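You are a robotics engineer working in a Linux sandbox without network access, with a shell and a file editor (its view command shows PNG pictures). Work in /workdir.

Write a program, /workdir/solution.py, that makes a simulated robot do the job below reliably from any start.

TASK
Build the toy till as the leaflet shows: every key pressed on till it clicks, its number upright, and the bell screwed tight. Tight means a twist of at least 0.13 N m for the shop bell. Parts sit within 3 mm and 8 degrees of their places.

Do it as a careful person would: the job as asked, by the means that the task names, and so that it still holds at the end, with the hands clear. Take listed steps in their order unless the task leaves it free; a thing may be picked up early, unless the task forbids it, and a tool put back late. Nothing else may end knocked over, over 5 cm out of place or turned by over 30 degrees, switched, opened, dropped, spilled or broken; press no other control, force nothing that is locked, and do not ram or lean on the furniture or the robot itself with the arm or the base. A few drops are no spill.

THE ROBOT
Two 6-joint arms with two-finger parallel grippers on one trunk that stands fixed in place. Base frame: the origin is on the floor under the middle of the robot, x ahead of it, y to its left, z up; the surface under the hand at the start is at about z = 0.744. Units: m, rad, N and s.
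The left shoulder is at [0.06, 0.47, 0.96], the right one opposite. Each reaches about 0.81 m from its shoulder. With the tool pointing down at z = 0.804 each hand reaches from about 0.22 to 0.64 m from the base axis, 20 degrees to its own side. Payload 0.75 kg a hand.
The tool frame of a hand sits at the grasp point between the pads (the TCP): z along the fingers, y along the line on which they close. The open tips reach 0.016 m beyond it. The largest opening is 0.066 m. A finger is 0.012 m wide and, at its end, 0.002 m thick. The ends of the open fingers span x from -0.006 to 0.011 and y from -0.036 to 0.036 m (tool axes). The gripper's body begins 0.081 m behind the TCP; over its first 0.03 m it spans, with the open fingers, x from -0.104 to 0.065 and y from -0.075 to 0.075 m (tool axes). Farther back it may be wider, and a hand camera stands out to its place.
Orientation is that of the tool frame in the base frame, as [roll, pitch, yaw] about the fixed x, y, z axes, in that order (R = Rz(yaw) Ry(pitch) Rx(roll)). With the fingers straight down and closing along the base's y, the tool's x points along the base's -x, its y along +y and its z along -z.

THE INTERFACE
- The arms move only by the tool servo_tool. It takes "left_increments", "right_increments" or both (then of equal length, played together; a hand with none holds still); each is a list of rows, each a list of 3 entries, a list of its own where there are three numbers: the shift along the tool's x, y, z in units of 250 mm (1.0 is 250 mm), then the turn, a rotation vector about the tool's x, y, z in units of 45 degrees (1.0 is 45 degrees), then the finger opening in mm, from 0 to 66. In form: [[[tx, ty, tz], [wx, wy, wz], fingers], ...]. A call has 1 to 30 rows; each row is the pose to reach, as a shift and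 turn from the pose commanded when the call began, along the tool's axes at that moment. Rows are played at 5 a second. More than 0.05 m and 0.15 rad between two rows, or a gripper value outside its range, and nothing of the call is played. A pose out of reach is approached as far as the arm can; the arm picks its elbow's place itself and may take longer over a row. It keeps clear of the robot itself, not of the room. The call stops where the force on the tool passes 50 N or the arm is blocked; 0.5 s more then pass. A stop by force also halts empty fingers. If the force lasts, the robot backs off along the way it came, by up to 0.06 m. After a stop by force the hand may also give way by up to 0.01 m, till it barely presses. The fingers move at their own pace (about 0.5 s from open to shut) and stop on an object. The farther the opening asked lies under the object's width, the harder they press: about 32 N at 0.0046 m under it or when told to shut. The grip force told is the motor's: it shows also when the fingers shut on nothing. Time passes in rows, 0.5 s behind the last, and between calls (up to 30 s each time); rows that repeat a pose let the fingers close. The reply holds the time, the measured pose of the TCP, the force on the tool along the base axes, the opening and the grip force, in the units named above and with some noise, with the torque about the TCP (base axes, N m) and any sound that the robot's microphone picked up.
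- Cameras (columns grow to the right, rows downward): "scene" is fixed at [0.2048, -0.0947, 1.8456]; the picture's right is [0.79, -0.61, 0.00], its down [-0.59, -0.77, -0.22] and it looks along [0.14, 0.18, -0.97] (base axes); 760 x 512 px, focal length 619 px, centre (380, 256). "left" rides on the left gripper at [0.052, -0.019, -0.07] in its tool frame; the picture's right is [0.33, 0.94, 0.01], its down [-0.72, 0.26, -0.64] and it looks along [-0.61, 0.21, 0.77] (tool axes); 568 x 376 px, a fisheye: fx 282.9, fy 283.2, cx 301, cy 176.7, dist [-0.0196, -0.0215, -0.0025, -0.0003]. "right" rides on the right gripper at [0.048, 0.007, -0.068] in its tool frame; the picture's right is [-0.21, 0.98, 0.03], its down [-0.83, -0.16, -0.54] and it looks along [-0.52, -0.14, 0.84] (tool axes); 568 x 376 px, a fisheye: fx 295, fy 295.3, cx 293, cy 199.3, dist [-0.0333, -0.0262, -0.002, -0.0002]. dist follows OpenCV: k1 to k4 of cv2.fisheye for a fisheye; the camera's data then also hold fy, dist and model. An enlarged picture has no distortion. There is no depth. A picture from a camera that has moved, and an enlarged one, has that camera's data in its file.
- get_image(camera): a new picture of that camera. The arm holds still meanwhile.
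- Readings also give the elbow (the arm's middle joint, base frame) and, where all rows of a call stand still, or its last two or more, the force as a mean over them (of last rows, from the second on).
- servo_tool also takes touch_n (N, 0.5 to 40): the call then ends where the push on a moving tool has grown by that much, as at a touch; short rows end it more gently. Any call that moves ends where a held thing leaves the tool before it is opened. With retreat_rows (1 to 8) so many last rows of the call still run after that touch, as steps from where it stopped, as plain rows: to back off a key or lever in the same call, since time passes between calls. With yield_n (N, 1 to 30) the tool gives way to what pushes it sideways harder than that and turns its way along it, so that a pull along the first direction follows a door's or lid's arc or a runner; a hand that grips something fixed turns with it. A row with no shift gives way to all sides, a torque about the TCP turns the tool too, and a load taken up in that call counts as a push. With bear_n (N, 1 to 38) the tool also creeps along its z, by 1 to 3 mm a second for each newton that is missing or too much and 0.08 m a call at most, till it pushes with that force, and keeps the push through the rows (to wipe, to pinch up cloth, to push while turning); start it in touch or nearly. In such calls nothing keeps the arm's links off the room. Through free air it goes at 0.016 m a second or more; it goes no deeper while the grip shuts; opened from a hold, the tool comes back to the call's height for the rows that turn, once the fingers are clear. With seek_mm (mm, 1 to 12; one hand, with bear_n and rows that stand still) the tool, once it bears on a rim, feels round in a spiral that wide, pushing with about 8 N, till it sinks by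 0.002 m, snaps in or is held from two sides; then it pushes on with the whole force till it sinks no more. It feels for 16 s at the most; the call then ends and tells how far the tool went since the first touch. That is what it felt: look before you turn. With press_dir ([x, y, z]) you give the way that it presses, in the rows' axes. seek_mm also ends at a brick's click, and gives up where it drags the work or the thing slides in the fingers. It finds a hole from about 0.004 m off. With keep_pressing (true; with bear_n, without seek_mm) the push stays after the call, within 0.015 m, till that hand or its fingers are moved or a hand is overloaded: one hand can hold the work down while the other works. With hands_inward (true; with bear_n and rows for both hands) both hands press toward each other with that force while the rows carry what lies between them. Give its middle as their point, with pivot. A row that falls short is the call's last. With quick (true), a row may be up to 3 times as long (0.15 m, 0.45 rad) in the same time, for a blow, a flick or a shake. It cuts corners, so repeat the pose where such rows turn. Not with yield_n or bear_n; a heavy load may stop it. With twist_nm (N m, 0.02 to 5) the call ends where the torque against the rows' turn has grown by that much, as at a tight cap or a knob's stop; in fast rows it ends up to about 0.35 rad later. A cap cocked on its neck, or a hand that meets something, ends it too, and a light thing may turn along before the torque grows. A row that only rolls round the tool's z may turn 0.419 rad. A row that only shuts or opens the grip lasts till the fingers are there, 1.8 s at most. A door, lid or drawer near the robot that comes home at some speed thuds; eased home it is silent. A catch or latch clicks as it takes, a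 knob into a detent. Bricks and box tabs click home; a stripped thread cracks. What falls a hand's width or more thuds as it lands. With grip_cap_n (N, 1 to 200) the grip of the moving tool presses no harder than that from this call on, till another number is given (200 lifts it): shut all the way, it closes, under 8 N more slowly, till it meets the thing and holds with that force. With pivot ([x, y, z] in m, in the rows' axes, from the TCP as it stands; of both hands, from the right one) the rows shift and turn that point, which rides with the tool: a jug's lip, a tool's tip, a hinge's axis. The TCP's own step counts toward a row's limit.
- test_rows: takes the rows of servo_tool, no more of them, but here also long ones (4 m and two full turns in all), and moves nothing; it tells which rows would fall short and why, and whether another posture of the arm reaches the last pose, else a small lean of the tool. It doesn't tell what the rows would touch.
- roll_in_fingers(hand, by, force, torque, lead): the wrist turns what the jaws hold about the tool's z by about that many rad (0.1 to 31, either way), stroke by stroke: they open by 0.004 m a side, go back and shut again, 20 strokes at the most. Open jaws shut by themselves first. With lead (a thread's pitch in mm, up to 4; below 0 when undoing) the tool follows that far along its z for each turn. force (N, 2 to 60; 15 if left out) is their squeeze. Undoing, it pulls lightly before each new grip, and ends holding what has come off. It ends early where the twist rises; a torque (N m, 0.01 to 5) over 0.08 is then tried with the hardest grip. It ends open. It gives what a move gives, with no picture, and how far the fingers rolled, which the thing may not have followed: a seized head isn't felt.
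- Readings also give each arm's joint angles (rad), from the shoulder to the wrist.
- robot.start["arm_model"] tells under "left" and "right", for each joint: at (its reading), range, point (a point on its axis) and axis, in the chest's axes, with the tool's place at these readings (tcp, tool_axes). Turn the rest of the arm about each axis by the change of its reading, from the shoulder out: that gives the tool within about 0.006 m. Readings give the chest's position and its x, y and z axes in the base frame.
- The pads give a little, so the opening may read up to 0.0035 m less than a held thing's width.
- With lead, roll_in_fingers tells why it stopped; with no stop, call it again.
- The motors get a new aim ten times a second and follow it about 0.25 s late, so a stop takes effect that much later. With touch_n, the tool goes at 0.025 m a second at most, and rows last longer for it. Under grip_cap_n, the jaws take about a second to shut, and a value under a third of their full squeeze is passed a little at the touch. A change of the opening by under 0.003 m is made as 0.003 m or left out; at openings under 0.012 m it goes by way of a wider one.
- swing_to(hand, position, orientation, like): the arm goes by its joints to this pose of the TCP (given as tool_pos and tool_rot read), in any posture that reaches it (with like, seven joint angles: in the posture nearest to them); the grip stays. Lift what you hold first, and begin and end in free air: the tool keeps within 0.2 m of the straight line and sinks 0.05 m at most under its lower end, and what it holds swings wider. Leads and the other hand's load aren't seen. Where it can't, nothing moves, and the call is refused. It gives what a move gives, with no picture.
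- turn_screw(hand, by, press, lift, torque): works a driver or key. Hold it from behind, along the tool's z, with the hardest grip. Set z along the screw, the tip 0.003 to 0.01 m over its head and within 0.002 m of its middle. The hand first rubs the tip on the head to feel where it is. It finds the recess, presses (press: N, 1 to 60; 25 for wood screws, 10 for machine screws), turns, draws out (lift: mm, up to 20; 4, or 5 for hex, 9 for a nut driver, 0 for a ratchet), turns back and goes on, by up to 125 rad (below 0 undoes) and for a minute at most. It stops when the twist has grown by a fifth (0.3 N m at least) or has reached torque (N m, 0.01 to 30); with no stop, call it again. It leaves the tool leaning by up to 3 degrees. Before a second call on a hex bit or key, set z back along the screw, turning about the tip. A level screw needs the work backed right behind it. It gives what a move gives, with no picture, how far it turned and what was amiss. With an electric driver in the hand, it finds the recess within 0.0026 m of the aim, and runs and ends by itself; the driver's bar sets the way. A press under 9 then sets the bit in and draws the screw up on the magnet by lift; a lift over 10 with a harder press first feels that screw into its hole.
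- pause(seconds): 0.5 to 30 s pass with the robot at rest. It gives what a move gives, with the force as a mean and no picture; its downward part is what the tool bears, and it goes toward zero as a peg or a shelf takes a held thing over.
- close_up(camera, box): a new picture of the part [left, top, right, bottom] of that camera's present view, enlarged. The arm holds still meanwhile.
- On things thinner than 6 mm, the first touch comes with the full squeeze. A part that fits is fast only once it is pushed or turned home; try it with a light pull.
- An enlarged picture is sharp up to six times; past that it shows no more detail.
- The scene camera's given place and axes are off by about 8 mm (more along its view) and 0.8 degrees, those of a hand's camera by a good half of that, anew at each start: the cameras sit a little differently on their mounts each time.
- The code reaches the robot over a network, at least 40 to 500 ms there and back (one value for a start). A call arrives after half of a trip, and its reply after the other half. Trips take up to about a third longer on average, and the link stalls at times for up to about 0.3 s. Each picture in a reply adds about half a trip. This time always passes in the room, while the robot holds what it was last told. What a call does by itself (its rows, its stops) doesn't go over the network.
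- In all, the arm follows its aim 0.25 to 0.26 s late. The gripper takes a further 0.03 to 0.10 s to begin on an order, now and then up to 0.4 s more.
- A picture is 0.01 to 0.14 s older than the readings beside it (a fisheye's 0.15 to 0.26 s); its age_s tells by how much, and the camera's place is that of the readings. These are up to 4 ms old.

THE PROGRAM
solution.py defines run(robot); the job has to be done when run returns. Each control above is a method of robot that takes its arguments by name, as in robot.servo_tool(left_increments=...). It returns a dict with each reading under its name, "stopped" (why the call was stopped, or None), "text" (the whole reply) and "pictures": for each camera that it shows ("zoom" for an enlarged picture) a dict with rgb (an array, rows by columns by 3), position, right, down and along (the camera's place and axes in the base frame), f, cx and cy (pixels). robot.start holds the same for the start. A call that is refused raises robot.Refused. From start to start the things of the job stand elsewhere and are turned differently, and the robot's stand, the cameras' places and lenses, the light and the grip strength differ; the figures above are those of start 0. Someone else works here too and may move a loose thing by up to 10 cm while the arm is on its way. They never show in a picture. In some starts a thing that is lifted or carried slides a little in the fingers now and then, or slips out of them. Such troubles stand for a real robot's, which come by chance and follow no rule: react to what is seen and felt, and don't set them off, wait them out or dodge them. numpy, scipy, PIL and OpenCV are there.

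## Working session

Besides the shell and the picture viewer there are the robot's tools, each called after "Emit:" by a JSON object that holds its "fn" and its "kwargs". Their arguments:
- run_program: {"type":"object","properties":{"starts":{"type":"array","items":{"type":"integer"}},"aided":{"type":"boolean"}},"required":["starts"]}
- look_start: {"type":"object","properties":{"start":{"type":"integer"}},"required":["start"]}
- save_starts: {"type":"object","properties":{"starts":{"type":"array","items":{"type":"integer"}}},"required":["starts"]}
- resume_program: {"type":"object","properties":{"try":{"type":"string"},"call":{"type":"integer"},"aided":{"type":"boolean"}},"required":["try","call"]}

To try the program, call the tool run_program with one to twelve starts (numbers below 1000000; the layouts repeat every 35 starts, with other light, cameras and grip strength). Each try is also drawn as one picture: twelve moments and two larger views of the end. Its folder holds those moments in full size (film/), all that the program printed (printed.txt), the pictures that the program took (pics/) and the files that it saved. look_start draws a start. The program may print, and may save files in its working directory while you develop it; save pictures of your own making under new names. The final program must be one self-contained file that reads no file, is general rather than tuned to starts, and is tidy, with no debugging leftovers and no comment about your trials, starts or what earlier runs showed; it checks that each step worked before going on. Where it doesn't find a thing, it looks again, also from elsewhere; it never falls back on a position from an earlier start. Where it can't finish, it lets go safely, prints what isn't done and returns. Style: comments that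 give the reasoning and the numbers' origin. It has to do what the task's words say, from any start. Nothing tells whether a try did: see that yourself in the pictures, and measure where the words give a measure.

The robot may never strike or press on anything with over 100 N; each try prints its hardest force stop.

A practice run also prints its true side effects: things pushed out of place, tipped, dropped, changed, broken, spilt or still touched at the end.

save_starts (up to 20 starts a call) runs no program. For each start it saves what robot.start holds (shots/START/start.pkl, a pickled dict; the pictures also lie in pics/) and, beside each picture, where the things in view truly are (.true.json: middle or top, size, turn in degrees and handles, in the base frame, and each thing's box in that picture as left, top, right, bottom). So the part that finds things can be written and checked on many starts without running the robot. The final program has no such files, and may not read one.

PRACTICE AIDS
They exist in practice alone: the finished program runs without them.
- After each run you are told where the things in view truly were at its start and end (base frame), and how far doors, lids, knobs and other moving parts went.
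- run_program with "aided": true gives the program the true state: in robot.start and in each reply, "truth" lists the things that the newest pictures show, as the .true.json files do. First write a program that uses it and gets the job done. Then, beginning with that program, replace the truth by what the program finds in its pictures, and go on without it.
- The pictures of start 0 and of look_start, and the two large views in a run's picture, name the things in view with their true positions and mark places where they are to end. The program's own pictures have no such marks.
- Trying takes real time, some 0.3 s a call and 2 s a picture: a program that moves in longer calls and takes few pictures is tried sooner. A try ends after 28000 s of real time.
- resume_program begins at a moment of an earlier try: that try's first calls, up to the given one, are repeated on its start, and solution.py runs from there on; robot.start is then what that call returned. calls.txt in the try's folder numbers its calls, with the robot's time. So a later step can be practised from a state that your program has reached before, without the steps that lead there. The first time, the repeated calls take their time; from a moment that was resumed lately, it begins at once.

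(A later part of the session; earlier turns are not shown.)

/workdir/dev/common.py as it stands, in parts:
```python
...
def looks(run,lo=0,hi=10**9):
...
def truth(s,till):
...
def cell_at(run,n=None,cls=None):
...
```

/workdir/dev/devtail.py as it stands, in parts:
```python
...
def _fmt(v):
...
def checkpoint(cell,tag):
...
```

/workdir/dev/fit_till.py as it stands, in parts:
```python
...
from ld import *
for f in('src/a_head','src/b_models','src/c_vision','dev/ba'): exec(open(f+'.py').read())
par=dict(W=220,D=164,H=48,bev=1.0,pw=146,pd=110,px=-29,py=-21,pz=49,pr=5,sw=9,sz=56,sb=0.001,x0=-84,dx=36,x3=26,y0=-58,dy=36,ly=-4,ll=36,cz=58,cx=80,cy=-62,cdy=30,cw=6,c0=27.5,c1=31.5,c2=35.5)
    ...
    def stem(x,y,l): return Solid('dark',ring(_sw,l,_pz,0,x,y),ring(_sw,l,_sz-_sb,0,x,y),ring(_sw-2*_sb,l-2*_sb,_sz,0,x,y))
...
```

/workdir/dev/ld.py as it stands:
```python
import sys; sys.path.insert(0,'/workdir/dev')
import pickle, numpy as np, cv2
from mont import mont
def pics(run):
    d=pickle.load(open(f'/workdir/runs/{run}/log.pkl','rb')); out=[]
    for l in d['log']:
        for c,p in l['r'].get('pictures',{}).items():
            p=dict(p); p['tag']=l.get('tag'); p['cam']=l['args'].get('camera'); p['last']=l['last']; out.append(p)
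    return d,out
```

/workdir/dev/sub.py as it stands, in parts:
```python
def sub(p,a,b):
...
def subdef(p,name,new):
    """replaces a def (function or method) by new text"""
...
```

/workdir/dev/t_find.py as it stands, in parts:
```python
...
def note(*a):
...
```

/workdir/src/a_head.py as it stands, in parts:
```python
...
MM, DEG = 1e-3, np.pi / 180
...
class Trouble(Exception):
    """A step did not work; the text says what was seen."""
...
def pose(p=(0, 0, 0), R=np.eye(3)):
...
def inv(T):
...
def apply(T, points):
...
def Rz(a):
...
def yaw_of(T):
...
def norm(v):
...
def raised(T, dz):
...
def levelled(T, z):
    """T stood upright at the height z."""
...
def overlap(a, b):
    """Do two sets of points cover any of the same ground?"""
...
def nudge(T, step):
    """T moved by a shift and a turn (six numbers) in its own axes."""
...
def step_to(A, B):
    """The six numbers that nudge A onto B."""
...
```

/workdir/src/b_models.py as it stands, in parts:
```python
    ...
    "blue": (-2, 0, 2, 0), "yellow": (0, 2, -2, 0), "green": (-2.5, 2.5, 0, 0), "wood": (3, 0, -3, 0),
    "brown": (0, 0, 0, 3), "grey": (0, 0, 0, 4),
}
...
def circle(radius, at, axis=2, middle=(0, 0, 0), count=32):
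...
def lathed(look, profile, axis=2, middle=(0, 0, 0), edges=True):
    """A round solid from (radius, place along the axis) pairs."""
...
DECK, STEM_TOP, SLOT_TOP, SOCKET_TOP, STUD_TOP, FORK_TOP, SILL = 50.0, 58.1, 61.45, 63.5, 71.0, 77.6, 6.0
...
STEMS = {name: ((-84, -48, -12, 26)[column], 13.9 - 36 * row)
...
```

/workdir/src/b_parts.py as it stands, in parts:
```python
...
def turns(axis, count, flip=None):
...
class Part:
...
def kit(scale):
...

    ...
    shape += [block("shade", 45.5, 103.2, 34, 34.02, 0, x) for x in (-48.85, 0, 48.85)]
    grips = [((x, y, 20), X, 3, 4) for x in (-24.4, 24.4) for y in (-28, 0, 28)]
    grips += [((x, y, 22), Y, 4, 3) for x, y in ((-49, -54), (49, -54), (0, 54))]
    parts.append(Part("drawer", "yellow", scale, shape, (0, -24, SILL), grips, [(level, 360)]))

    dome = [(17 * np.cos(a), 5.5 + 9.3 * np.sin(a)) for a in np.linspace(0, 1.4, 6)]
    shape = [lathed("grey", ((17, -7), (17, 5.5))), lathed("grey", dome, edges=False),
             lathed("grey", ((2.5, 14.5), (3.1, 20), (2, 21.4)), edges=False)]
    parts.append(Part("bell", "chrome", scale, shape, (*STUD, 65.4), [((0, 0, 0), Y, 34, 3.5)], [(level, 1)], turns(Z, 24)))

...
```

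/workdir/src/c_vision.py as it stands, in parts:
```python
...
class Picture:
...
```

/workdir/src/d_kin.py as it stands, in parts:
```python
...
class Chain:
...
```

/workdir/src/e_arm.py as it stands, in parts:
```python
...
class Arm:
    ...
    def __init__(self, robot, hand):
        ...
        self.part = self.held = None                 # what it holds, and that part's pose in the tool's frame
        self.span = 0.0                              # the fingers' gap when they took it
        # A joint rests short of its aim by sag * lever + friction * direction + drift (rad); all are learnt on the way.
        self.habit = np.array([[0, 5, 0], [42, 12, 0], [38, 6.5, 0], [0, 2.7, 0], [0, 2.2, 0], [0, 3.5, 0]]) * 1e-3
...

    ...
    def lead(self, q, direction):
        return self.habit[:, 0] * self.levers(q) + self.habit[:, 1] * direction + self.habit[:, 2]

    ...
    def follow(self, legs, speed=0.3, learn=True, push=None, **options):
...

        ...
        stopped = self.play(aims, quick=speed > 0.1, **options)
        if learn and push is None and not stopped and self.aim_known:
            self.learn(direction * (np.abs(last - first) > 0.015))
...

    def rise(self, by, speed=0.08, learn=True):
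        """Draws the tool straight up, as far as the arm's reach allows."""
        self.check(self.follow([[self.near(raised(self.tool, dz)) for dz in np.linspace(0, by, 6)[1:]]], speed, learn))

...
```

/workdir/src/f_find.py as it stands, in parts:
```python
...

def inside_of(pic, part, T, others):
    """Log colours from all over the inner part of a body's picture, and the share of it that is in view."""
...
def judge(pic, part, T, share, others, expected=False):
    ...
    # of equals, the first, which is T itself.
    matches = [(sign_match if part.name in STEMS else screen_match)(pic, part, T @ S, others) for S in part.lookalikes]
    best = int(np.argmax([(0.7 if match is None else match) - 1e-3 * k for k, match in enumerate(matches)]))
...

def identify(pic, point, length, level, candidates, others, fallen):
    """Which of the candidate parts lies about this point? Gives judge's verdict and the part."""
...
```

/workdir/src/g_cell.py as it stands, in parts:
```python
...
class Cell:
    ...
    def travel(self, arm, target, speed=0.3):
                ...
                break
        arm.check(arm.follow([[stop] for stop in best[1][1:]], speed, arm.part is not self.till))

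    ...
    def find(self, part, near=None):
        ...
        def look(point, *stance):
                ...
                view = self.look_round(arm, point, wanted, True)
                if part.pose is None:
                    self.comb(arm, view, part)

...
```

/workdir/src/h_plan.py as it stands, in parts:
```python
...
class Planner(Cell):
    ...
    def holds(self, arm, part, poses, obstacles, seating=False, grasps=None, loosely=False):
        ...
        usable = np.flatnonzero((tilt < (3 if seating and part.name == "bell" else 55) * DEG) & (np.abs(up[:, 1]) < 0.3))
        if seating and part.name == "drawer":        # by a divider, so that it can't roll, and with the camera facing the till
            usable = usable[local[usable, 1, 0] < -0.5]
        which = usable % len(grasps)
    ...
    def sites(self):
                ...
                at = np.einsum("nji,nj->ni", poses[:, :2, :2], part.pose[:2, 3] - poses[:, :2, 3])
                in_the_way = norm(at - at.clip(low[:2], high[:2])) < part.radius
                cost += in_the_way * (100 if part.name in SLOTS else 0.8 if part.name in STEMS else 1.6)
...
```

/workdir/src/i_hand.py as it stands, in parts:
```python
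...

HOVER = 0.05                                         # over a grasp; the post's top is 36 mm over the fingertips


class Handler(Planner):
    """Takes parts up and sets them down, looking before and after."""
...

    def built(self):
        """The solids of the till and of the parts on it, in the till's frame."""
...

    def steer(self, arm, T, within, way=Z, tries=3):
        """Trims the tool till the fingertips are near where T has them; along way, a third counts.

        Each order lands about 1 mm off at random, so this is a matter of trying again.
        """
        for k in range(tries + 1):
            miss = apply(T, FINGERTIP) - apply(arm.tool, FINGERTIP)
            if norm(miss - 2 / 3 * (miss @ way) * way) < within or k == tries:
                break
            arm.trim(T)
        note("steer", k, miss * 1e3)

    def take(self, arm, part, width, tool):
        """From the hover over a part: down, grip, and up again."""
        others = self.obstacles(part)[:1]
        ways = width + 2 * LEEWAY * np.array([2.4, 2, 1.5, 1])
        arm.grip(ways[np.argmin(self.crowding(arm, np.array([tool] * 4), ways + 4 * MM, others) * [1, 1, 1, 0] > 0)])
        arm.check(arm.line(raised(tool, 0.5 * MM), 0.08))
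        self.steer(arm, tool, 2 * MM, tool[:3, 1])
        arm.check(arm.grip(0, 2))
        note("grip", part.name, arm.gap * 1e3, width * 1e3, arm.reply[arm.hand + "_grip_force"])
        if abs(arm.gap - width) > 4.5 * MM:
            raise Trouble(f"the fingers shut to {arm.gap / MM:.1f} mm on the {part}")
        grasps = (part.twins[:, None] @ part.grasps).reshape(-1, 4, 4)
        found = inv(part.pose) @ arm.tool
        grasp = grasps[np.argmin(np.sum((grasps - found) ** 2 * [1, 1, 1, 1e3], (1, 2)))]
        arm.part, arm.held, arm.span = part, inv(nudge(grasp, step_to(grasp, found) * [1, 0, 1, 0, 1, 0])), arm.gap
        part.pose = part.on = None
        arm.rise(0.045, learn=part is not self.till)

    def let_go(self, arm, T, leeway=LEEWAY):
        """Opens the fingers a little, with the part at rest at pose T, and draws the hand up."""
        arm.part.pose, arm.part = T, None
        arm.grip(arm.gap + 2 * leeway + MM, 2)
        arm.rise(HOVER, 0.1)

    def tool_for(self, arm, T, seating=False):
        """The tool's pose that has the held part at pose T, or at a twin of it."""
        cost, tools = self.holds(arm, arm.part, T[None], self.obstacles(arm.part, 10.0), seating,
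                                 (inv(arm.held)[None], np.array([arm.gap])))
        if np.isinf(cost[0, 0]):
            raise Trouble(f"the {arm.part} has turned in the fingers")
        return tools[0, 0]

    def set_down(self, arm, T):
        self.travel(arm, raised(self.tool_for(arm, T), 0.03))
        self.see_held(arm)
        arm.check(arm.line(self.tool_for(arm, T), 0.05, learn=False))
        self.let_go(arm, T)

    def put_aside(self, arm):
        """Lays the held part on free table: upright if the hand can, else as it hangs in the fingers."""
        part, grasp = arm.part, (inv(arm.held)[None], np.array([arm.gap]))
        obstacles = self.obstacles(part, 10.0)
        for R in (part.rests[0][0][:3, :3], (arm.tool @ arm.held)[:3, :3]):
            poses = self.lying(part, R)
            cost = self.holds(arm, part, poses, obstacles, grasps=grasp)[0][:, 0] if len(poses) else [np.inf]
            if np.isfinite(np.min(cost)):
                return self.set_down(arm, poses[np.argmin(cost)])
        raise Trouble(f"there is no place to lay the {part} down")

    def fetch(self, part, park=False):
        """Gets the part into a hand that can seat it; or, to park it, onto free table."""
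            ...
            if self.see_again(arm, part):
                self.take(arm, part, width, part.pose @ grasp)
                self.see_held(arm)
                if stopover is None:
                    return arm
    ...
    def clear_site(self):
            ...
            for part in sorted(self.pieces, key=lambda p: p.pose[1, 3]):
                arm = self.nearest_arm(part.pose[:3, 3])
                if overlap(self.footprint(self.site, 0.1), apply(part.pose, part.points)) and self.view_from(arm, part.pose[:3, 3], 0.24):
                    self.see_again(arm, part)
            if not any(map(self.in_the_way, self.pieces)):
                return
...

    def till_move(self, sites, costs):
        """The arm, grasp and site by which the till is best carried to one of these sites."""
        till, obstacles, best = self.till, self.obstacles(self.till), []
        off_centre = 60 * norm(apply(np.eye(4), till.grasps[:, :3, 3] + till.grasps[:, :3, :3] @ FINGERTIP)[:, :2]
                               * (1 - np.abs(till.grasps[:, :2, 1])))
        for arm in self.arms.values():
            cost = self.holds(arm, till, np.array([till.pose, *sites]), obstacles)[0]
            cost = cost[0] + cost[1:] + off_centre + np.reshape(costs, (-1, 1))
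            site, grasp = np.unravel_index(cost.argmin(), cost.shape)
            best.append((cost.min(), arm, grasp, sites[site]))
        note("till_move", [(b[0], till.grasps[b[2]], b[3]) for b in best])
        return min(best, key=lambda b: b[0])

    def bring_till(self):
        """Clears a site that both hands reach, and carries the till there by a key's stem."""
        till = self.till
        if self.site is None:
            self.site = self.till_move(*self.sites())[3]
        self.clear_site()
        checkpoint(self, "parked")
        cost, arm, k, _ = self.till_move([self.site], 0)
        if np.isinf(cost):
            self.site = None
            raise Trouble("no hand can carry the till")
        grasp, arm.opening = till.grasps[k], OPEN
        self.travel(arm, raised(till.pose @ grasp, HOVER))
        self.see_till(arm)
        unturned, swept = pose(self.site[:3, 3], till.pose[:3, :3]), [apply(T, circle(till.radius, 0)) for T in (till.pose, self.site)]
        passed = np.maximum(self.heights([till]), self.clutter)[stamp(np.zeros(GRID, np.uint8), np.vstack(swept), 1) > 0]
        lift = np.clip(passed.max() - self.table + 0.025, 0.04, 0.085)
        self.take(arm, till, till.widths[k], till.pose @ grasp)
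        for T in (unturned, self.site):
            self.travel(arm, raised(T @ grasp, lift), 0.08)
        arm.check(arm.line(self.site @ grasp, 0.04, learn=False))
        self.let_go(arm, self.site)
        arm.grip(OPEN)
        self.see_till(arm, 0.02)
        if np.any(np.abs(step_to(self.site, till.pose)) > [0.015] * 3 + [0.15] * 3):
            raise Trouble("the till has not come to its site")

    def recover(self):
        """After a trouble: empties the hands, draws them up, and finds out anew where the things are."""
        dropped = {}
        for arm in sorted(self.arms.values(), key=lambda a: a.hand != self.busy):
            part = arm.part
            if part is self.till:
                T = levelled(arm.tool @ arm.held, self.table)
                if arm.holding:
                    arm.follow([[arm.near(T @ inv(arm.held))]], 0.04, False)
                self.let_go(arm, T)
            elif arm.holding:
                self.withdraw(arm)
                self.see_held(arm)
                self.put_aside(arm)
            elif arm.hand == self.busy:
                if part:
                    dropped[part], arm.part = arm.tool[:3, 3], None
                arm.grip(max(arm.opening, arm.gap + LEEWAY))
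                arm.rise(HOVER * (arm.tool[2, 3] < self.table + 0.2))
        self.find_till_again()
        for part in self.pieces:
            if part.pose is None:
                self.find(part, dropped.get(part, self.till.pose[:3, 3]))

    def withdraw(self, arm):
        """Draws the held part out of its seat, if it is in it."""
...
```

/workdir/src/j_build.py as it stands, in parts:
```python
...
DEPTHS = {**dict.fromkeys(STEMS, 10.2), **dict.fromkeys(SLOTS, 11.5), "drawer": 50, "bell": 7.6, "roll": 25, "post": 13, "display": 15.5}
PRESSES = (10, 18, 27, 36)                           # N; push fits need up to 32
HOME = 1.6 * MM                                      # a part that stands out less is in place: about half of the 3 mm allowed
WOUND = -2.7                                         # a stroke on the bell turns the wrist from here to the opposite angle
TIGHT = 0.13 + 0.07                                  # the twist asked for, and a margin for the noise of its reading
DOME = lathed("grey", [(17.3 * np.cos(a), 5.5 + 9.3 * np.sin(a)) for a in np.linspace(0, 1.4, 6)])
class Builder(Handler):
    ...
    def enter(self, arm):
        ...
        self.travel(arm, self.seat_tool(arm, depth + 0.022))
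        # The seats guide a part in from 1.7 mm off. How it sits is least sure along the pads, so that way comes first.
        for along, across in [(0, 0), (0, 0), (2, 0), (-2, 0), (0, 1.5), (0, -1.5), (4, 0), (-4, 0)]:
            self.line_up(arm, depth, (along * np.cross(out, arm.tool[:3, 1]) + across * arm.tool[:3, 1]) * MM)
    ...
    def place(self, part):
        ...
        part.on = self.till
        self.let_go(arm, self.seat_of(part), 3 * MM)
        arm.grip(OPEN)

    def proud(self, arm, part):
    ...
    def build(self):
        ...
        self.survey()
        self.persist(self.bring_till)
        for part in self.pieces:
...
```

View /tmp/a.png

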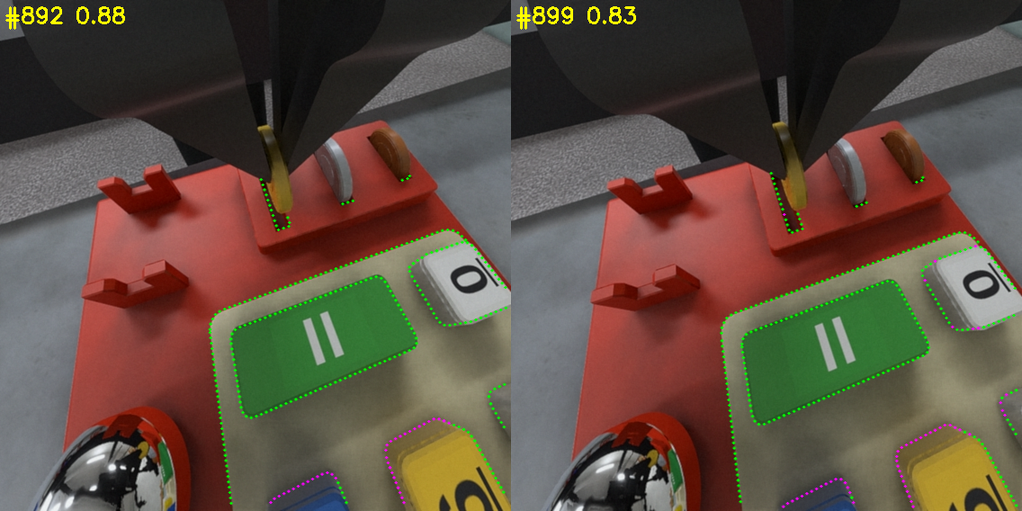

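```bash
cd /workdir && export OMP_NUM_THREADS=1; grep -h -B1 "tighten" runs/027_start62/notes.txt runs/025_start4*/notes.txt | cut -c1-260; n=$(grep "tighten" runs/027_start62/notes.txt | head -1 | cut -d' ' -f1 | tr -d '#'); python3 dev/forces.py 027_62 $((n-8)) $((n+3)) | cut -c1-150
```

```text
#477 646s   REPLY servo_tool [stopped in row 5 (right hand): the torque grew by the amount asked; the commanded pose is now the measured one]
#481 651s tighten [-0.06 -0.1 -0.02] 0.1
#484 654s tighten [-0.03 -0.04 -0.08] 0.1
#487 658s tighten [0.07 0.12 0.1] 0.1
#490 661s tighten [0.09 0.06 0.08] 0.1
#493 665s tighten [0.19 0.2 0.16] 0.1
#496 668s tighten [0.15 0.16 0.13] 0.1
#499 672s tighten [0.27 0.21 0.18] 0.1
#502 675s tighten [0.15 0.18 0.17] 0.1
#505 679s tighten [0.21 0.14 0.17] 0.1
#508 682s tighten [0.12 0.16 0.17] 0.1
#511 686s tighten [0.22 0.16 0.18] 0.1
#514 689s tighten [0.14 0.16 0.16] 0.1
#517 693s tighten [0.2 0.19 0.18] 0.1
#520 696s tighten [0.22 0.22 0.2] 0.1
#523 700s tighten [0.23 0.22 0.16] 0.1
#526 703s tighten [0.23 0.22 0.2] 0.1
#529 707s tighten [0.17 0.21 0.21] 0.1
#532 710s tighten [0.26 0.23 0.27] 0.1
#535 714s tighten [0.25 0.23 0.26] 0.1
#538 718s tighten [0.23 0.26 0.27] 0.1
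#541 721s tighten [0.22 0.28 0.21] 0.1
#544 725s tighten [0.32 0.28 0.27] 0.1
#547 728s tighten [0.28 0.27 0.29] 0.1
#550 732s tighten [0.59 0.54 0.5] 0.1
--
#414 638s   REPLY servo_tool [stopped in row 9 (right hand): the torque grew by the amount asked; the commanded pose is now the measured one]
#418 644s tighten [0.22 0.19 0.21] 0.09
#421 648s tighten [0.23 0.24 0.2] 0.09
#424 651s tighten [0.54 0.48 0.5] 0.09
--
#429 576s   REPLY servo_tool [stopped in row 6 (right hand): the torque grew by the amount asked; the commanded pose is now the measured one]
#433 580s tighten [0.21 0.23 0.21] 0.1
#436 584s tighten [0.26 0.27 0.24] 0.1
#439 587s tighten [0.34 0.29 0.28] 0.1
473 servo r 636s <348.9 -45.0 801.1 y33.4 t176.3> cmd [ -7.3  -6.3 -19.9] F [2.5 3.1 8. ] T [-0.14, 0.15, -0.05] gap 31.5
474 servo r 639s <348.8 -45.8 801.2 y-17.7 t176.1> cmd [0. 0. 0.] F [-2.  -2.4  6.4] T [0.0, -0.11, 0.08] gap 31.5
475 servo r 642s <348.5 -46.2 801.0 y-69.4 t176.0> cmd [0. 0. 0.] F [-0.6  0.9  9.9] T [0.16, -0.19, 0.07] gap 31.5
476 servo r 644s <347.7 -46.1 800.9 y-120.3 t176.0> cmd [0. 0. 0.] F [1.2 2.6 8.6] T [-0.21, -0.06, 0.18] gap 31.5
477 servo r 646s <347.3 -46.4 800.4 y-136.0 t175.9> cmd [0. 0. 0.] F [-1.6 -0.3  2.5] T [0.21, 0.06, -0.33] gap 31.7
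478 servo r 647s <347.4 -46.6 800.5 y-135.3 t176.0> cmd [ -6.9 -10.8 -23.3] F [-2.  -1.6 16.5] T [0.09, -0.05, -0.21] gap 31.7
479 servo r 648s <347.4 -46.6 800.5 y-135.3 t176.0> cmd [0. 0. 0.] F [-1.1 -1.8 15.8] T [0.06, -0.06, -0.06] gap 31.7
480 pause r 650s <347.4 -46.6 800.5 y-135.3 t176.0> cmd  F [-2.  -1.9 16. ] T [0.08, -0.09, -0.1] gap 31.7
481 pause r 651s <347.5 -46.6 800.5 y-135.3 t176.0> cmd  F [-1.  -1.9 15.7] T [0.09, -0.06, -0.02] gap 31.7
482 servo r 652s <347.4 -46.6 800.5 y-135.3 t176.0> cmd [0. 0. 0.] F [-1.4 -2.1 16.8] T [0.12, -0.07, -0.03] gap 31.7
483 pause r 653s <347.4 -46.6 800.5 y-135.3 t176.0> cmd  F [-1.4 -2.4 15.9] T [0.14, -0.07, -0.04] gap 31.7
484 pause r 654s <347.4 -46.6 800.4 y-135.3 t176.0> cmd  F [-2.  -2.2 14.9] T [0.1, -0.08, -0.08] gap 31.7
```

```bash
cd /workdir && export OMP_NUM_THREADS=1; cat > /tmp/e.py <<'E'
exec(open('/workdir/dev/sub.py').read())
sub('b_models','''"brown": (0, 0, 0, 3), "grey": (0, 0, 0, 4),''','''"brown": (0, 0, 0, 3), "grey": (0, 0, 0, 4), "chrome": (0, 0, 0, 10),''')
sub('b_parts','''[lathed("grey", ((17, -7), (17, 5.5))), lathed("grey", dome, edges=False),
             lathed("grey", ((2.5''','''[lathed("chrome", ((17, -7), (17, 5.5))), lathed("chrome", dome, edges=False),
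             lathed("chrome", ((2.5''')
sub('b_parts','''    grips = [((x, y, 20), X, 3, 4) for x in (-24.4, 24.4) for y in (-28, 0, 28)]
    grips += [((x, y, 22), Y, 4, 3) for x, y in ((-49, -54), (49, -54), (0, 54))]
    parts.append(Part("drawer", "yellow", scale, shape, (0, -24, SILL), grips, [(level, 360)]))''',
'''    grips = [((0, y, 20), X, 51.8, 4) for y in (-24, -12, 0)]                           # across both dividers
    grips += [((x, y, 22), Y, 4, 3) for x, y in ((-49, -54), (49, -54), (0, 54))]       # by the front or back wall
    grips += [((x, 0, 22), X, 3, 3) for x in (-73.3, 73.3)]                             # by a side wall
    parts.append(Part("drawer", "yellow", scale, shape, (0, -24, SILL), grips, [(level, 360)], lookalikes=turns(Z, 2)))''')
sub('h_plan','''        if seating and part.name == "drawer":        # by a divider, so that it can't roll, and with the camera facing the till
            usable = usable[local[usable, 1, 0] < -0.5]''','''        if seating and part.name == "drawer":        # the camera must face the till, and see it between fingers that are far apart
            usable = usable[(local[usable, 1, 0] < -0.5) & (widths[usable % len(grasps)] > 0.04)]''')
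sub('f_find','''def inside_of(pic''','''def knob_match(pic, part, T, others):
    """Whether the drawer at pose T shows its blue knob in front, and none behind; None where neither end can be seen."""
    ends = apply(inv(pic.pose) @ T, np.array([(0, -70, 25), (0, 70, 25)]) * MM * part.scale)
    visible = first_hits(ends / ends[:, 2:], [(part.solids[:1], inv(pic.pose) @ T)] + others)[0] > ends[:, 2]
    visible &= pic.inside(pic.pixels(ends), 2)
    blue = tints_of(pic, sample(pic.blurred(3), pic.pixels(ends)[None])[0]) == BLUE
    return float(np.all((blue == [True, False])[visible])) if visible.any() else None


def inside_of(pic''')
sub('f_find','''    matches = [(sign_match if part.name in STEMS else screen_match)(pic, part, T @ S, others) for S in part.lookalikes]''',
'''    marks = {"drawer": knob_match, "display": screen_match}.get(part.name, sign_match)
    matches = [marks(pic, part, T @ S, others) for S in part.lookalikes]''')
sub('g_cell','''                if part.pose is None:
                    self.comb(arm, view, part)''','''                if part.pose is None and part.name != "drawer":          # its colour can't be missed
                    self.comb(arm, view, part)''')
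# the load
sub('e_arm','''        self.span = 0.0                              # the fingers' gap when they took it
''','''        self.span, self.origin = 0.0, None           # the fingers' gap when they took it, and where it lay
        self.load = 0.0                              # the weight borne, in N
''')
sub('e_arm','''        return self.habit[:, 0] * self.levers(q) + self.habit[:, 1] * direction + self.habit[:, 2]''',
'''        lead = self.habit[:, 0] * self.levers(q) + self.habit[:, 1] * direction + self.habit[:, 2]
        return lead + self.load * self.chain.jacobian(q)[2] / STIFFNESS if self.load else lead''')
sub('e_arm','''if learn and push is None and not stopped and self.aim_known:''','''if learn and push is None and not stopped and self.aim_known and not self.load:''')
sub('e_arm','''    def rise(self, by, speed=0.08, learn=True):''','''    def rise(self, by, speed=0.08):''')
sub('e_arm','''np.linspace(0, by, 6)[1:]]], speed, learn))''','''np.linspace(0, by, 6)[1:]]], speed))''')
sub('g_cell',''', speed, arm.part is not self.till))''',''', speed))''')
subdef('i_hand','take','''
    def take(self, arm, part, width, tool):
        """From the hover over a part: down, with the fingers as wide as its neighbours allow, and grip."""
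        ways = width + 2 * LEEWAY * np.array([2.4, 2, 1.5, 1])
        free = self.crowding(arm, np.array([tool] * 3), ways[:3] + 4 * MM, self.obstacles(part)[:1]) == 0
        arm.grip(ways[np.argmax([*free, True])])
        arm.check(arm.line(raised(tool, 0.5 * MM), 0.08))
        if self.steer(arm, tool, 2 * MM, tool[:3, 1]) > 6 * MM:
            raise Trouble(f"the fingers don't get down beside the {part}")
        arm.check(arm.grip(0, 2))
        note("grip", part.name, arm.gap * 1e3, width * 1e3, arm.reply[arm.hand + "_grip_force"])
        if abs(arm.gap - width) > min(4.5 * MM, 0.7 * width):
            raise Trouble(f"the fingers shut to {arm.gap / MM:.1f} mm on the {part}")
        grasps = (part.twins[:, None] @ part.grasps).reshape(-1, 4, 4)
        found = inv(part.pose) @ arm.tool
        grasp = grasps[np.argmin(np.sum((grasps - found) ** 2 * [1, 1, 1, 1e3], (1, 2)))]
        arm.part, arm.held = part, inv(nudge(grasp, step_to(grasp, found) * [1, 0, 1, 0, 1, 0]))
        arm.span, arm.origin = arm.gap, part.pose
        part.pose = part.on = None
''')
subdef('i_hand','steer','''
    def steer(self, arm, T, within, way=Z, tries=3):
        """Trims the tool till the fingertips are near where T has them, and tells how near; along way, a third counts.

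        Each order lands about 1 mm off at random, so this is a matter of trying again.
        """
        for k in range(tries + 1):
            miss = apply(T, FINGERTIP) - apply(arm.tool, FINGERTIP)
            off = norm(miss - 2 / 3 * (miss @ way) * way)
            if off < within or k == tries:
                note("steer", k, miss * 1e3)
                return off
            arm.trim(T)
''')
subdef('i_hand','let_go','''
    def let_go(self, arm, T, leeway=LEEWAY):
        """Opens the fingers a little, with the part at rest at pose T, and draws the hand up.

        A light part can cling to a pad. Shutting the fingers over it tells; then it is pressed down and let go again.
        """
        part, tool = arm.part, arm.tool
        for _ in range(3):
            arm.grip(arm.span + 2 * leeway + MM, 2)
            part.pose, arm.part = T, None
            arm.rise(HOVER, 0.1)
            arm.grip(0)
            if arm.gap < 2 * MM:
                return arm.check(arm.grip(OPEN))
            part.pose, arm.part = None, part
            arm.check(arm.line(raised(tool, -2 * MM), 0.04, learn=False))
        part.on = None
        raise Trouble(f"the {part} clings to the fingers")
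''')
subdef('i_hand','put_aside','''
    def put_aside(self, arm):
        """Lays the held part on free table: upright if the hand can, else as it hangs in the fingers; or back where it lay."""
        part, grasp = arm.part, (inv(arm.held)[None], np.array([arm.gap]))
        obstacles = self.obstacles(part, 10.0)
        for R in (part.rests[0][0][:3, :3], (arm.tool @ arm.held)[:3, :3]):
            poses = self.lying(part, R)
            cost = self.holds(arm, part, poses, obstacles, grasps=grasp)[0][:, 0] if len(poses) else [np.inf]
            if np.isfinite(np.min(cost)):
                return self.set_down(arm, poses[np.argmin(cost)])
        self.set_down(arm, arm.origin)
''')
sub('i_hand','''                self.take(arm, part, width, part.pose @ grasp)
''','''                self.take(arm, part, width, part.pose @ grasp)
                arm.rise(0.045)
''')
subdef('i_hand','in_the_way','''
    def swept(self):
        """Points round the ground that the till passes over on the way to its site."""
        return np.vstack([apply(T, circle(self.till.radius, 0)) for T in (self.till.pose, self.site)])

    def in_the_way(self, part):
        """Whether a part lies on the till's site, or on its way there and too high to lift the till over."""
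        corners, points = self.footprint(np.eye(4), 0.01), apply(part.pose, part.points)
        corners[:, 1] = corners[:, 1].clip(-0.1 if part.name == "drawer" else -1)
        return overlap(apply(self.site, corners), points) or points[:, 2].max() > self.table + 0.05 and overlap(self.swept(), points)
''')
sub('i_hand','''            cost = self.holds(arm, till, np.array([till.pose, *sites]), obstacles)[0]
''','''            cost, tools = self.holds(arm, till, np.array([till.pose, *sites]), obstacles)
            # A stretched arm barely lifts the till. Leaning the tool brings the wrist, 0.2 m behind it, nearer the shoulder.
            cost += (np.maximum(norm(tools[..., :2, 3] - 0.2 * tools[..., :2, 2] - arm.chain.shoulder[:2]) - 0.48, 0) / 0.04) ** 2
''')
subdef('i_hand','bring_till','''
    def bring_till(self):
        """Clears a site that both hands reach, and carries the till there by a key's stem."""
        till = self.till
        if self.site is None:
            self.site = self.till_move(*self.sites())[3]
        self.clear_site()
        checkpoint(self, "parked")
        cost, arm, k, _ = self.till_move([self.site], 0)
        if np.isinf(cost):
            self.site = None
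            raise Trouble("no hand can carry the till")
        grasp, arm.opening = till.grasps[k], OPEN
        self.travel(arm, raised(till.pose @ grasp, HOVER))
        self.see_till(arm)
        passed = np.maximum(self.heights([till]), self.clutter)[stamp(np.zeros(GRID, np.uint8), self.swept(), 1) > 0]
        lift = np.clip(passed.max() - self.table + 0.025, 0.04, 0.085)
        start, angle = till.pose, yaw_of(self.site @ inv(till.pose))
        poses = [pose(start[:3, 3] + s * (self.site - start)[:3, 3], Rz(s * angle) @ start[:3, :3]) for s in np.linspace(0, 1, 9)]
        way = [arm.near(raised(T @ grasp, lift)) for T in poses]
        self.take(arm, till, till.widths[k], till.pose @ grasp)
        arm.load = TILL_WEIGHT
        # So loaded, the joints' friction alone can read as enough force for a stop; then the way is taken up again.
        for _ in range(4):
            if not arm.follow([way[:1], way], 0.05) or not arm.holding:
                break
            way = way[np.argmin(norm(way - arm.angles)):]
        arm.load = 0.0
        if not arm.holding or norm((arm.tool - self.site @ grasp)[:2, 3]) > 0.03:
            raise Trouble("the till could not be carried to its site")
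        arm.check(arm.line(self.site @ grasp, 0.04, learn=False))
        self.let_go(arm, self.site)
        self.see_till(arm, 0.02)
        if np.any(np.abs(step_to(self.site, till.pose)) > [0.015] * 3 + [0.15] * 3):
            raise Trouble("the till has not come to its site")
''')
sub('i_hand','''over the fingertips

''','''over the fingertips
TILL_WEIGHT = 5.0                                    # N, about; the arm's aim is raised by what it sags under it

''')
subdef('i_hand','recover','''
    def recover(self):
        """After a trouble: empties the hands, draws them up, and finds out anew where the things near them are."""
        spot = self.arms[self.busy].tool[:3, 3]
        for arm in sorted(self.arms.values(), key=lambda a: a.hand != self.busy):
            if arm.part is self.till:
                T, arm.load = levelled(arm.tool @ arm.held, self.table), 0.0
                if arm.holding:
                    arm.follow([[arm.near(T @ inv(arm.held))]], 0.04, False)
                self.let_go(arm, T)
            elif arm.holding:
                self.withdraw(arm)
                self.see_held(arm)
                self.put_aside(arm)
            elif arm.hand == self.busy:
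                arm.part = None
                arm.grip(max(arm.opening, arm.gap + LEEWAY))
                arm.rise(HOVER * (arm.tool[2, 3] < self.table + 0.2))
        self.find_till_again()
        for part in self.pieces:
            if part.pose is None:
                self.find(part, spot)
            elif part.on is None and norm((part.pose[:3, 3] - spot)[:2]) < part.radius + 0.07:
                self.check_on(part)
''')
sub('i_hand','''                arm = self.nearest_arm(part.pose[:3, 3])
                if overlap(self.footprint(self.site, 0.1), apply(part.pose, part.points)) and self.view_from(arm, part.pose[:3, 3], 0.24):
                    self.see_again(arm, part)
''','''                if overlap(self.footprint(self.site, 0.1), apply(part.pose, part.points)):
                    self.check_on(part)
''')
sub('i_hand','''    def built(self):''','''    def check_on(self, part):
        arm = self.nearest_arm(part.pose[:3, 3])
        if self.view_from(arm, part.pose[:3, 3], 0.24):
            self.see_again(arm, part)

    def built(self):''')
sub('j_build','''        self.let_go(arm, self.seat_of(part), 3 * MM)
        arm.grip(OPEN)
''','''        self.let_go(arm, self.seat_of(part), 3 * MM)
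''')
sub('j_build','''        # The seats guide a part in from 1.7 mm off. How it sits is least sure along the pads, so that way comes first.
        for along, across in [(0, 0), (0, 0), (2, 0), (-2, 0), (0, 1.5), (0, -1.5), (4, 0), (-4, 0)]:''',
'''        for along, across in COIN_AIMS if part.name in SLOTS else AIMS:''')
sub('j_build','''PRESSES = ''','''# Aims (mm along and across the pads) for one attempt after another. Most seats guide a part in from 1.7 mm off, and
# how it sits is least sure along the pads. A round coin finds its own way along its slot, but has only 1 mm across it.
AIMS = [(0, 0), (0, 0), (2, 0), (-2, 0), (0, 1.5), (0, -1.5), (4, 0), (-4, 0)]
COIN_AIMS = [(0, across) for across in (0, 1, -1, 2, -2, 0.5, -0.5, 1.5, -1.5, 3, -3)]
PRESSES = ''')
sub('j_build','''TIGHT = 0.13 + 0.07 ''','''TIGHT = 0.13 + 0.09 ''')
E
python3 /tmp/e.py && grep -n "def jacobian" -A12 src/d_kin.py && grep -n "LOW\b.*=\|HIGH.*=" src/d_kin.py | head -3; cat dev/t_find.py
```

```text
36:    def jacobian(self, q, point=None):
37-        links = self.links(q)
38-        axes = np.array([T[:3, axis] for T, axis in zip(links, AXIS)])
39-        places = np.array([T[:3, 3] for T in links])
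40-        return np.vstack([np.cross(axes, (places[-1] if point is None else point) - places).T, axes.T])
41-
42-    def ik_many(self, poses, spare=0.0):
43-        """Elbow-up joint angles for an array of tool poses, and which of them are within reach."""
44-        w = poses[:, :3, 3] - self.hand * poses[:, :3, 2] - self.shoulder
45-        a, b, d = self.upper, self.fore, norm(w)
46-        q0 = np.arctan2(w[:, 1], w[:, 0])
47-        q1 = (np.arctan2(norm(w[:, :2]), w[:, 2]) - self.crank
48-              - np.arccos(np.clip((a * a + d * d - b * b) / (2 * a * d), -1, 1)))
8:LOW = np.array([-2.0, -1.2, 0.25, -1.9, 0.30, -2.9])
9:HIGH = np.array([2.0, 1.19, 2.75, 1.9, 2.10, 2.9])
# replays the survey's wide pictures of runs (no close-ups): t_find.py RUN.. 
exec(open('/workdir/dev/common.py').read())
out=[]
def note(*a):
    if a[0]=='coin' or a[0]=='judge' and a[1]=='rack': J.append(' '.join(_fmt(v) for v in a[1:4]))
for run in sys.argv[1:]:
    run=run.replace('_','_start'); c=cell_at(run); J=[]
    for p in list(c.parts.values())[1:]: p.lose()
    L=looks(run); W=[p for a,p in zip(L,L[1:]) if norm((a.pose-p.pose)[:3,3])>0.01][-18:]
    class A: look_at=lambda s,*a:p
    t0=time.time(); src=None
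    for p in W:
        b=[c.parts[n].score for n in SLOTS]
        c.look_round(A(),None,[q for q in c.parts.values() if q.name not in SLOTS])
        if b!=[c.parts[n].score for n in SLOTS]: src=p
    TR=truth(int(run.split('start')[1])%35,c.till.pose)
    for q in c.pieces:
        if q.pose is None and 0:
            for p in W:
                if q.pose is None: c.comb(A(),Overview(p,c.table),q)
            print('combed',q.name)
    print(run,'%.0fs'%(time.time()-t0),*[f'{q.name}:{q.score:.2f}'+('' if q.pose is None or q.name not in TR or norm((apply(q.pose,q.middle)-TR[q.name][:3,3])[:2])<.007 else '!%.0f'%(1e3*norm((apply(q.pose,q.middle)-TR[q.name][:3,3])[:2]))) for q in c.parts.values()])
    print('till',_fmt(c.parts['post'].pose),_fmt(c.parts['bell'].pose))
    print('   ',' | '.join(J[:12]))
    if src:
        p=src; im=p.rgb.copy(); r=c.parts['rack']
        for q in [r]+[c.parts[n] for n in SLOTS if c.parts[n].pose is not None]:
            T=inv(p.pose)@q.pose
            for u in p.pixels(apply(T,outline(p,(q.solids,T),c.hiding(p,[q]),5)[0])): im[int(round(u[1])),int(round(u[0]))]=(255,0,0)
        T=inv(p.pose)@r.pose; k=int(.19*p.f/T[2,3]); out.append(cv2.resize(cv2.getRectSubPix(im,(k,k),tuple(p.pixels(T[:3,3]))),(380,380))[::-1,::-1])
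mont(out,3)
```

```bash
cd /workdir && export OMP_NUM_THREADS=1; cat > /tmp/e.py <<'E'
exec(open('/workdir/dev/sub.py').read())
subdef('i_hand','till_move','''
    def till_move(self, sites, costs):
        """The cost, arm, grasp and site by which the till is best carried to one of these sites."""
        till, obstacles, best = self.till, self.obstacles(self.till), []
        poses = np.array([till.pose, *sites])
        yaws = np.array([[yaw_of(T @ inv(till.pose))] for T in poses])
        tips = till.grasps[:, :3, 3] + till.grasps[:, :3, :3] @ FINGERTIP
        off_centre = 60 * norm(tips[:, :2] * (1 - np.abs(till.grasps[:, :2, 1])))       # its weight would swivel it between the pads
        for arm in self.arms.values():
            cost, tools = self.holds(arm, till, poses, obstacles)
            # A stretched arm barely lifts the till. Leaning the tool brings the wrist, 0.2 m behind it, nearer the shoulder.
            cost += (np.maximum(norm(tools[..., :2, 3] - 0.2 * tools[..., :2, 2] - arm.chain.shoulder[:2]) - 0.48, 0) / 0.04) ** 2
            rolls = arm.chain.ik_many(tools.reshape(-1, 4, 4))[0][:, 5].reshape(cost.shape)
            cost[np.abs(rolls - rolls[0] + yaws) > np.pi] = np.inf                      # the wrist would have to pass its end stop
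            cost = cost[0] + cost[1:] + off_centre + np.reshape(costs, (-1, 1))
            site, grasp = np.unravel_index(cost.argmin(), cost.shape)
            best.append((cost.min(), arm, grasp, sites[site]))
        note("till_move", [(b[0], till.grasps[b[2]], b[3]) for b in best])
        return min(best, key=lambda b: b[0])
''')
sub('i_hand','Rz(s * angle)','Rz(s * s * angle)')
E
python3 /tmp/e.py; cat > /tmp/t.py <<'E'
exec(open('/workdir/dev/common.py').read())
for run in sorted(glob.glob('/workdir/runs/02[57]_*')):
    r=run.split('/')[-1]
    try: c=cell_at(r)
    except Exception as e: print(r,e); continue
    for a in c.arms.values(): a.load=0
    t0=time.time(); cost,arm,k,site=c.till_move(*c.sites()); c.site=site; g=c.till.grasps[k]; start=c.till.pose; angle=yaw_of(site@inv(start))
    poses = [pose(start[:3, 3] + s * (site - start)[:3, 3], Rz(s *s* angle) @ start[:3, :3]) for s in np.linspace(0, 1, 9)]
    tools=np.array([raised(T@g,.06) for T in poses]); q,ok=arm.chain.ik_many(tools,-4*MM)
    print(r[-2:],'%.1fs'%(time.time()-t0),_fmt(cost),arm.hand,_fmt(g),_fmt(site),'r',np.round(1e3*norm(tools[:,:2,3]-.2*tools[:,:2,2]-arm.chain.shoulder[:2]))[::2],ok.all(),np.abs(np.diff(q,axis=0)).max().round(2),[p.name for p in c.pieces if p.pose is not None and c.in_the_way(p)])
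E
python3 /tmp/t.py
```

```text
10 0.7s 15 right <-5.3 -22.7 68.1 y0.0 t135.0> <400.0 -0.0 742.4 y-165.0 t0.0> r [511. 490. 466. 461. 499.] False 1.1 ['9', '5', '2', '3', '0', 'total']
30 0.6s 13.7 right <-7.6 13.3 65.8 y0.0 t150.0> <360.0 -0.0 748.0 y180.0 t0.0> r [476. 470. 465. 471. 502.] True 0.34 ['7', '5', '2', '3', 'total', 'roll']
40 0.6s 27.2 left <-17.0 -21.0 65.0 y180.0 t142.5> <400.0 100.0 747.2 y-150.0 t0.0> r [523. 483. 454. 467. 531.] True 0.36 ['9', '5', '1', '0', 'total']
44 0.5s 23.7 right <-3.6 -22.3 66.1 y0.0 t127.5> <420.0 -0.0 747.0 y-165.0 t0.0> r [547. 518. 472. 445. 496.] False 4.26 ['9', '5', '6', '3', '0', 'total']
50 0.6s 18.6 right <-2.5 13.0 62.3 y0.0 t127.5> <400.0 20.0 733.2 y180.0 t0.0> r [514. 487. 458. 455. 511.] False 3.91 ['8', '9', '5', '6', '1', '2']
57 0.7s 6.6 right <24.0 -1.7 64.5 y90.0 t157.5> <360.0 -0.0 739.7 y180.0 t0.0> r [492. 487. 483. 482. 482.] True 0.06 ['8', '6', '1', '2']
60 0.6s 24.6 left <-12.9 -30.6 70.5 y-90.0 t135.0> <380.0 40.0 740.2 y180.0 t0.0> r [580. 536. 462. 393. 421.] False 2.73 ['8', '9', '4', '5', '1', '2', '3', '0']
61 0.6s 16 right <-4.6 -21.6 65.5 y0.0 t135.0> <400.0 -0.0 732.2 y-165.0 t0.0> r [500. 478. 456. 455. 498.] False 1.24 ['7', '8', '6', '1', '3', '0', 'total']
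62 0.6s 13.9 right <-4.6 -21.5 65.3 y0.0 t135.0> <380.0 20.0 729.2 y-165.0 t0.0> r [502. 482. 454. 447. 509.] False 1.7 ['7', '8', '9', '4', '5', '0']
63 0.7s 20.1 left <-11.9 -27.4 67.1 y-90.0 t142.5> <400.0 20.0 731.3 y180.0 t0.0> r [509. 488. 451. 424. 463.] False 0.99 ['bell', '7', '8', '5', '6', '2', '3', '0', 'total', 'post']
64 0.5s 18.4 right <-10.9 -23.7 72.3 y0.0 t157.5> <400.0 -60.0 733.2 y-165.0 t0.0> r [508. 484. 462. 460. 496.] True 0.51 ['drawer', '9', '4', '5', '3', '0', 'total']
65 0.7s 13.7 right <-7.6 13.3 65.8 y0.0 t150.0> <360.0 -0.0 748.4 y180.0 t0.0> r [476. 470. 465. 471. 502.] True 0.33 ['7', '5', '2', '3', 'total', 'roll']
66 0.6s 12 right <27.3 -4.1 71.3 y90.0 t165.0> <380.0 -20.0 738.7 y-165.0 t0.0> r [464. 470. 477. 487. 501.] True 0.17 ['7', '9', '2', '3', 'post']
67 0.6s 16.7 left <-12.7 -22.9 70.6 y180.0 t165.0> <360.0 80.0 731.0 y180.0 t0.0> r [537. 507. 466. 457. 517.] True 0.62 ['5', '1', '2', '0', 'total', 'post']
```

```bash
cd /workdir && export OMP_NUM_THREADS=1; cat > /tmp/e.py <<'E'
exec(open('/workdir/dev/sub.py').read())
subdef('i_hand','till_move','''
    def till_move(self, sites, costs):
        """The arm, grasp and way (the till's poses, the last being the site) by which it is best carried to one of these sites."""
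        till, obstacles, arms, totals = self.till, self.obstacles(self.till), list(self.arms.values()), []
        tips = till.grasps[:, :3, 3] + till.grasps[:, :3, :3] @ FINGERTIP
        off_centre = 60 * norm(tips[:, :2] * (1 - np.abs(till.grasps[:, :2, 1])))       # its weight would swivel it between the pads
        for arm in arms:
            cost, tools = self.holds(arm, till, np.array([till.pose, *sites]), obstacles)
            # A stretched arm barely lifts the till. Leaning the tool brings the wrist, 0.2 m behind it, nearer the shoulder.
            cost += (np.maximum(norm(tools[..., :2, 3] - 0.2 * tools[..., :2, 2] - arm.chain.shoulder[:2]) - 0.48, 0) / 0.04) ** 2
            totals.append(cost[0] + cost[1:] + off_centre + np.reshape(costs, (-1, 1)))
        for index in np.argsort(totals, None)[:np.isfinite(totals).sum()]:
            a, site, k = np.unravel_index(index, np.shape(totals))
            shift, angle = (sites[site] - till.pose)[:3, 3], yaw_of(sites[site] @ inv(till.pose))
            way = [pose(till.pose[:3, 3] + s * shift, Rz(s * s * angle) @ till.pose[:3, :3]) for s in np.linspace(0, 1, 13)]
            angles, ok = arms[a].chain.ik_many(np.array([raised(T @ till.grasps[k], 0.04) for T in way]), -4 * MM)
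            if ok.all() and np.abs(np.diff(angles, axis=0)).max() < 0.7:
                note("till_move", totals[a][site, k], arms[a].hand, till.grasps[k], sites[site])
                return arms[a], k, [*way[:-1], sites[site]]
        self.site = None
        raise Trouble("no hand can carry the till")
''')
sub('i_hand','''            self.site = self.till_move(*self.sites())[3]''','''            self.site = self.till_move(*self.sites())[2][-1]''')
sub('i_hand','''        cost, arm, k, _ = self.till_move([self.site], 0)
        if np.isinf(cost):
            self.site = None
            raise Trouble("no hand can carry the till")
''','''        arm, k, way = self.till_move([self.site], 0)
''')
sub('i_hand','''        start, angle = till.pose, yaw_of(self.site @ inv(till.pose))
        poses = [pose(start[:3, 3] + s * (self.site - start)[:3, 3], Rz(s * s * angle) @ start[:3, :3]) for s in np.linspace(0, 1, 9)]
        way = [arm.near(raised(T @ grasp, lift)) for T in poses]
''','''        way = [arm.near(raised(T @ grasp, lift)) for T in way]
''')
E
python3 /tmp/e.py; cat > /tmp/t.py <<'E'
exec(open('/workdir/dev/common.py').read())
for run in sorted(glob.glob('/workdir/runs/02[57]_*')):
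    r=run.split('/')[-1]
    c=cell_at(r)
    t0=time.time(); arm,k,poses=c.till_move(*c.sites()); c.site=site=poses[-1]; g=c.till.grasps[k]
    tools=np.array([raised(T@g,.06) for T in poses]); q,ok=arm.chain.ik_many(tools,-4*MM)
    way=[p.name for p in c.pieces if p.pose is not None and c.in_the_way(p)]
    print(r[-2:],'%.1fs'%(time.time()-t0),arm.hand,_fmt(g),_fmt(site),'r',np.round(1e3*norm(tools[:,:2,3]-.2*tools[:,:2,2]-arm.chain.shoulder[:2]))[::6],ok.all(),np.abs(np.diff(q,axis=0)).max().round(2),len(way),end=' ')
    c.put(c.till,site); d=c.parts['drawer']
    if d.pose is not None:
        try: a,w,tool,stop=c.plan(d); print(a.hand,round(w*1e3),_fmt(inv(d.pose)@tool),stop is not None)
        except Trouble as e: print(e)
    else: print()
# knob check
for s in range(60,68):
    r=f'027_start{s}'; c=cell_at(r); d=c.parts['drawer']; TR=truth(s%35,c.till.pose)['drawer']
    for l in [l for l in open(f'/workdir/runs/{r}/notes.txt') if 'identify' in l and 'drawer' in l and float(l.split()[-1])>0][:2]:
        n=int(l.split()[0][1:]); p=looks(r,n,n)[0]
        sc,T,_=identify(p,on_level(p,p.size/2,c.table+.015),0.15,c.table,[d],c.hiding(p,[d]),False); print(s,n,l.split()[-1],round(sc,2),_fmt(inv(TR)@T))
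E
python3 /tmp/t.py
```

```text
10 0.7s right <-6.9 -22.7 69.0 y0.0 t142.5> <400.0 -0.0 742.4 y-165.0 t0.0> r [527. 486. 513.] True 0.39 6 left 53 <-0.0 -21.3 32.7 y-90.0 t180.0> False
30 0.6s right <-7.6 13.3 65.8 y0.0 t150.0> <360.0 -0.0 748.0 y180.0 t0.0> r [476. 465. 502.] True 0.23 6 left 49 <0.0 -19.6 31.6 y-90.0 t180.0> False
40 0.7s left <-17.0 -21.0 65.0 y180.0 t142.5> <400.0 100.0 747.2 y-150.0 t0.0> r [523. 454. 531.] True 0.24 5 left 49 <-0.0 -19.5 31.5 y-90.0 t180.0> False
44 0.5s right <-6.6 -22.3 68.0 y0.0 t142.5> <420.0 -0.0 747.0 y-165.0 t0.0> r [561. 504. 522.] True 0.52 6 left 52 <0.0 -22.5 32.8 y-90.0 t172.5> False
50 0.6s right <-5.6 -20.7 64.2 y0.0 t142.5> <400.0 -0.0 733.2 y-150.0 t0.0> r [527. 487. 487.] True 0.29 4 left 48 <0.0 -19.2 31.3 y-90.0 t180.0> False
57 0.7s right <24.0 -1.7 64.5 y90.0 t157.5> <360.0 -0.0 739.7 y180.0 t0.0> r [492. 483. 482.] True 0.04 4 left 48 <-0.0 -18.8 31.1 y-90.0 t180.0> False
60 0.6s left <-16.5 -23.7 71.9 y180.0 t150.0> <380.0 40.0 740.2 y-165.0 t0.0> r [547. 505. 569.] True 0.17 8 left 55 <0.0 -22.4 33.4 y-90.0 t180.0> False
61 0.7s right <-6.2 -21.6 66.4 y0.0 t142.5> <400.0 -0.0 732.2 y-165.0 t0.0> r [515. 476. 512.] True 0.41 7 left 51 <0.0 -18.6 31.4 y-90.0 t172.5> False
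62 0.7s right <-6.2 -21.5 66.1 y0.0 t142.5> <380.0 20.0 729.2 y-165.0 t0.0> r [511. 471. 522.] True 0.59 6 left 50 <0.0 -20.1 31.9 y-90.0 t180.0> False
63 0.7s left <-11.9 -25.7 67.7 y-90.0 t150.0> <400.0 20.0 731.3 y180.0 t0.0> r [522. 470. 479.] True 0.46 10 left 51 <-0.0 -20.5 32.2 y-90.0 t180.0> False
64 0.6s right <-10.9 -23.7 72.3 y0.0 t157.5> <400.0 -60.0 733.2 y-165.0 t0.0> r [508. 462. 496.] True 0.34 7 no hand can take the drawer from where it lies
65 0.6s right <-7.6 13.3 65.8 y0.0 t150.0> <360.0 -0.0 748.4 y180.0 t0.0> r [476. 465. 502.] True 0.23 6 left 49 <0.0 -19.6 31.6 y-90.0 t180.0> False
66 0.6s right <27.3 -4.1 71.3 y90.0 t165.0> <380.0 -20.0 738.7 y-165.0 t0.0> r [464. 477. 501.] True 0.11 5 left 3 <-76.9 6.6 34.9 y-90.0 t165.0> True
67 0.6s left <-12.7 -22.9 70.6 y180.0 t165.0> <360.0 80.0 731.0 y180.0 t0.0> r [537. 466. 517.] True 0.41 6 left 54 <0.0 -21.6 32.9 y-90.0 t180.0> False
60 72 0.98 0.0 <29.1 11.2 0.0 y-179.4 t0.0>
61 76 0.8 0.0 <-3.3 -11.6 0.0 y-0.0 t0.0>
62 104 0.71 0.0 <92.5 7.7 0.0 y179.9 t0.0>
62 113 0.92 0.0 <45.6 7.3 0.0 y0.6 t0.0>
63 73 0.75 0.0 <-59.1 226.9 0.0 y29.0 t0.0>
63 402 0.95 0.0 <-19.8 25.7 0.0 y-69.1 t0.0>
64 96 0.83 0.91 <-1.4 11.9 0.0 y-0.9 t0.0>
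65 76 0.76 0.0 <-0.7 54.2 0.0 y-179.4 t0.0>
65 385 0.67 0.0 <206.0 -166.9 0.0 y-89.7 t0.0>
66 92 0.99 0.0 <-20.5 -69.3 0.0 y91.2 t0.0>
67 72 0.91 0.0 <49.1 6.7 0.0 y-179.6 t0.0>
```

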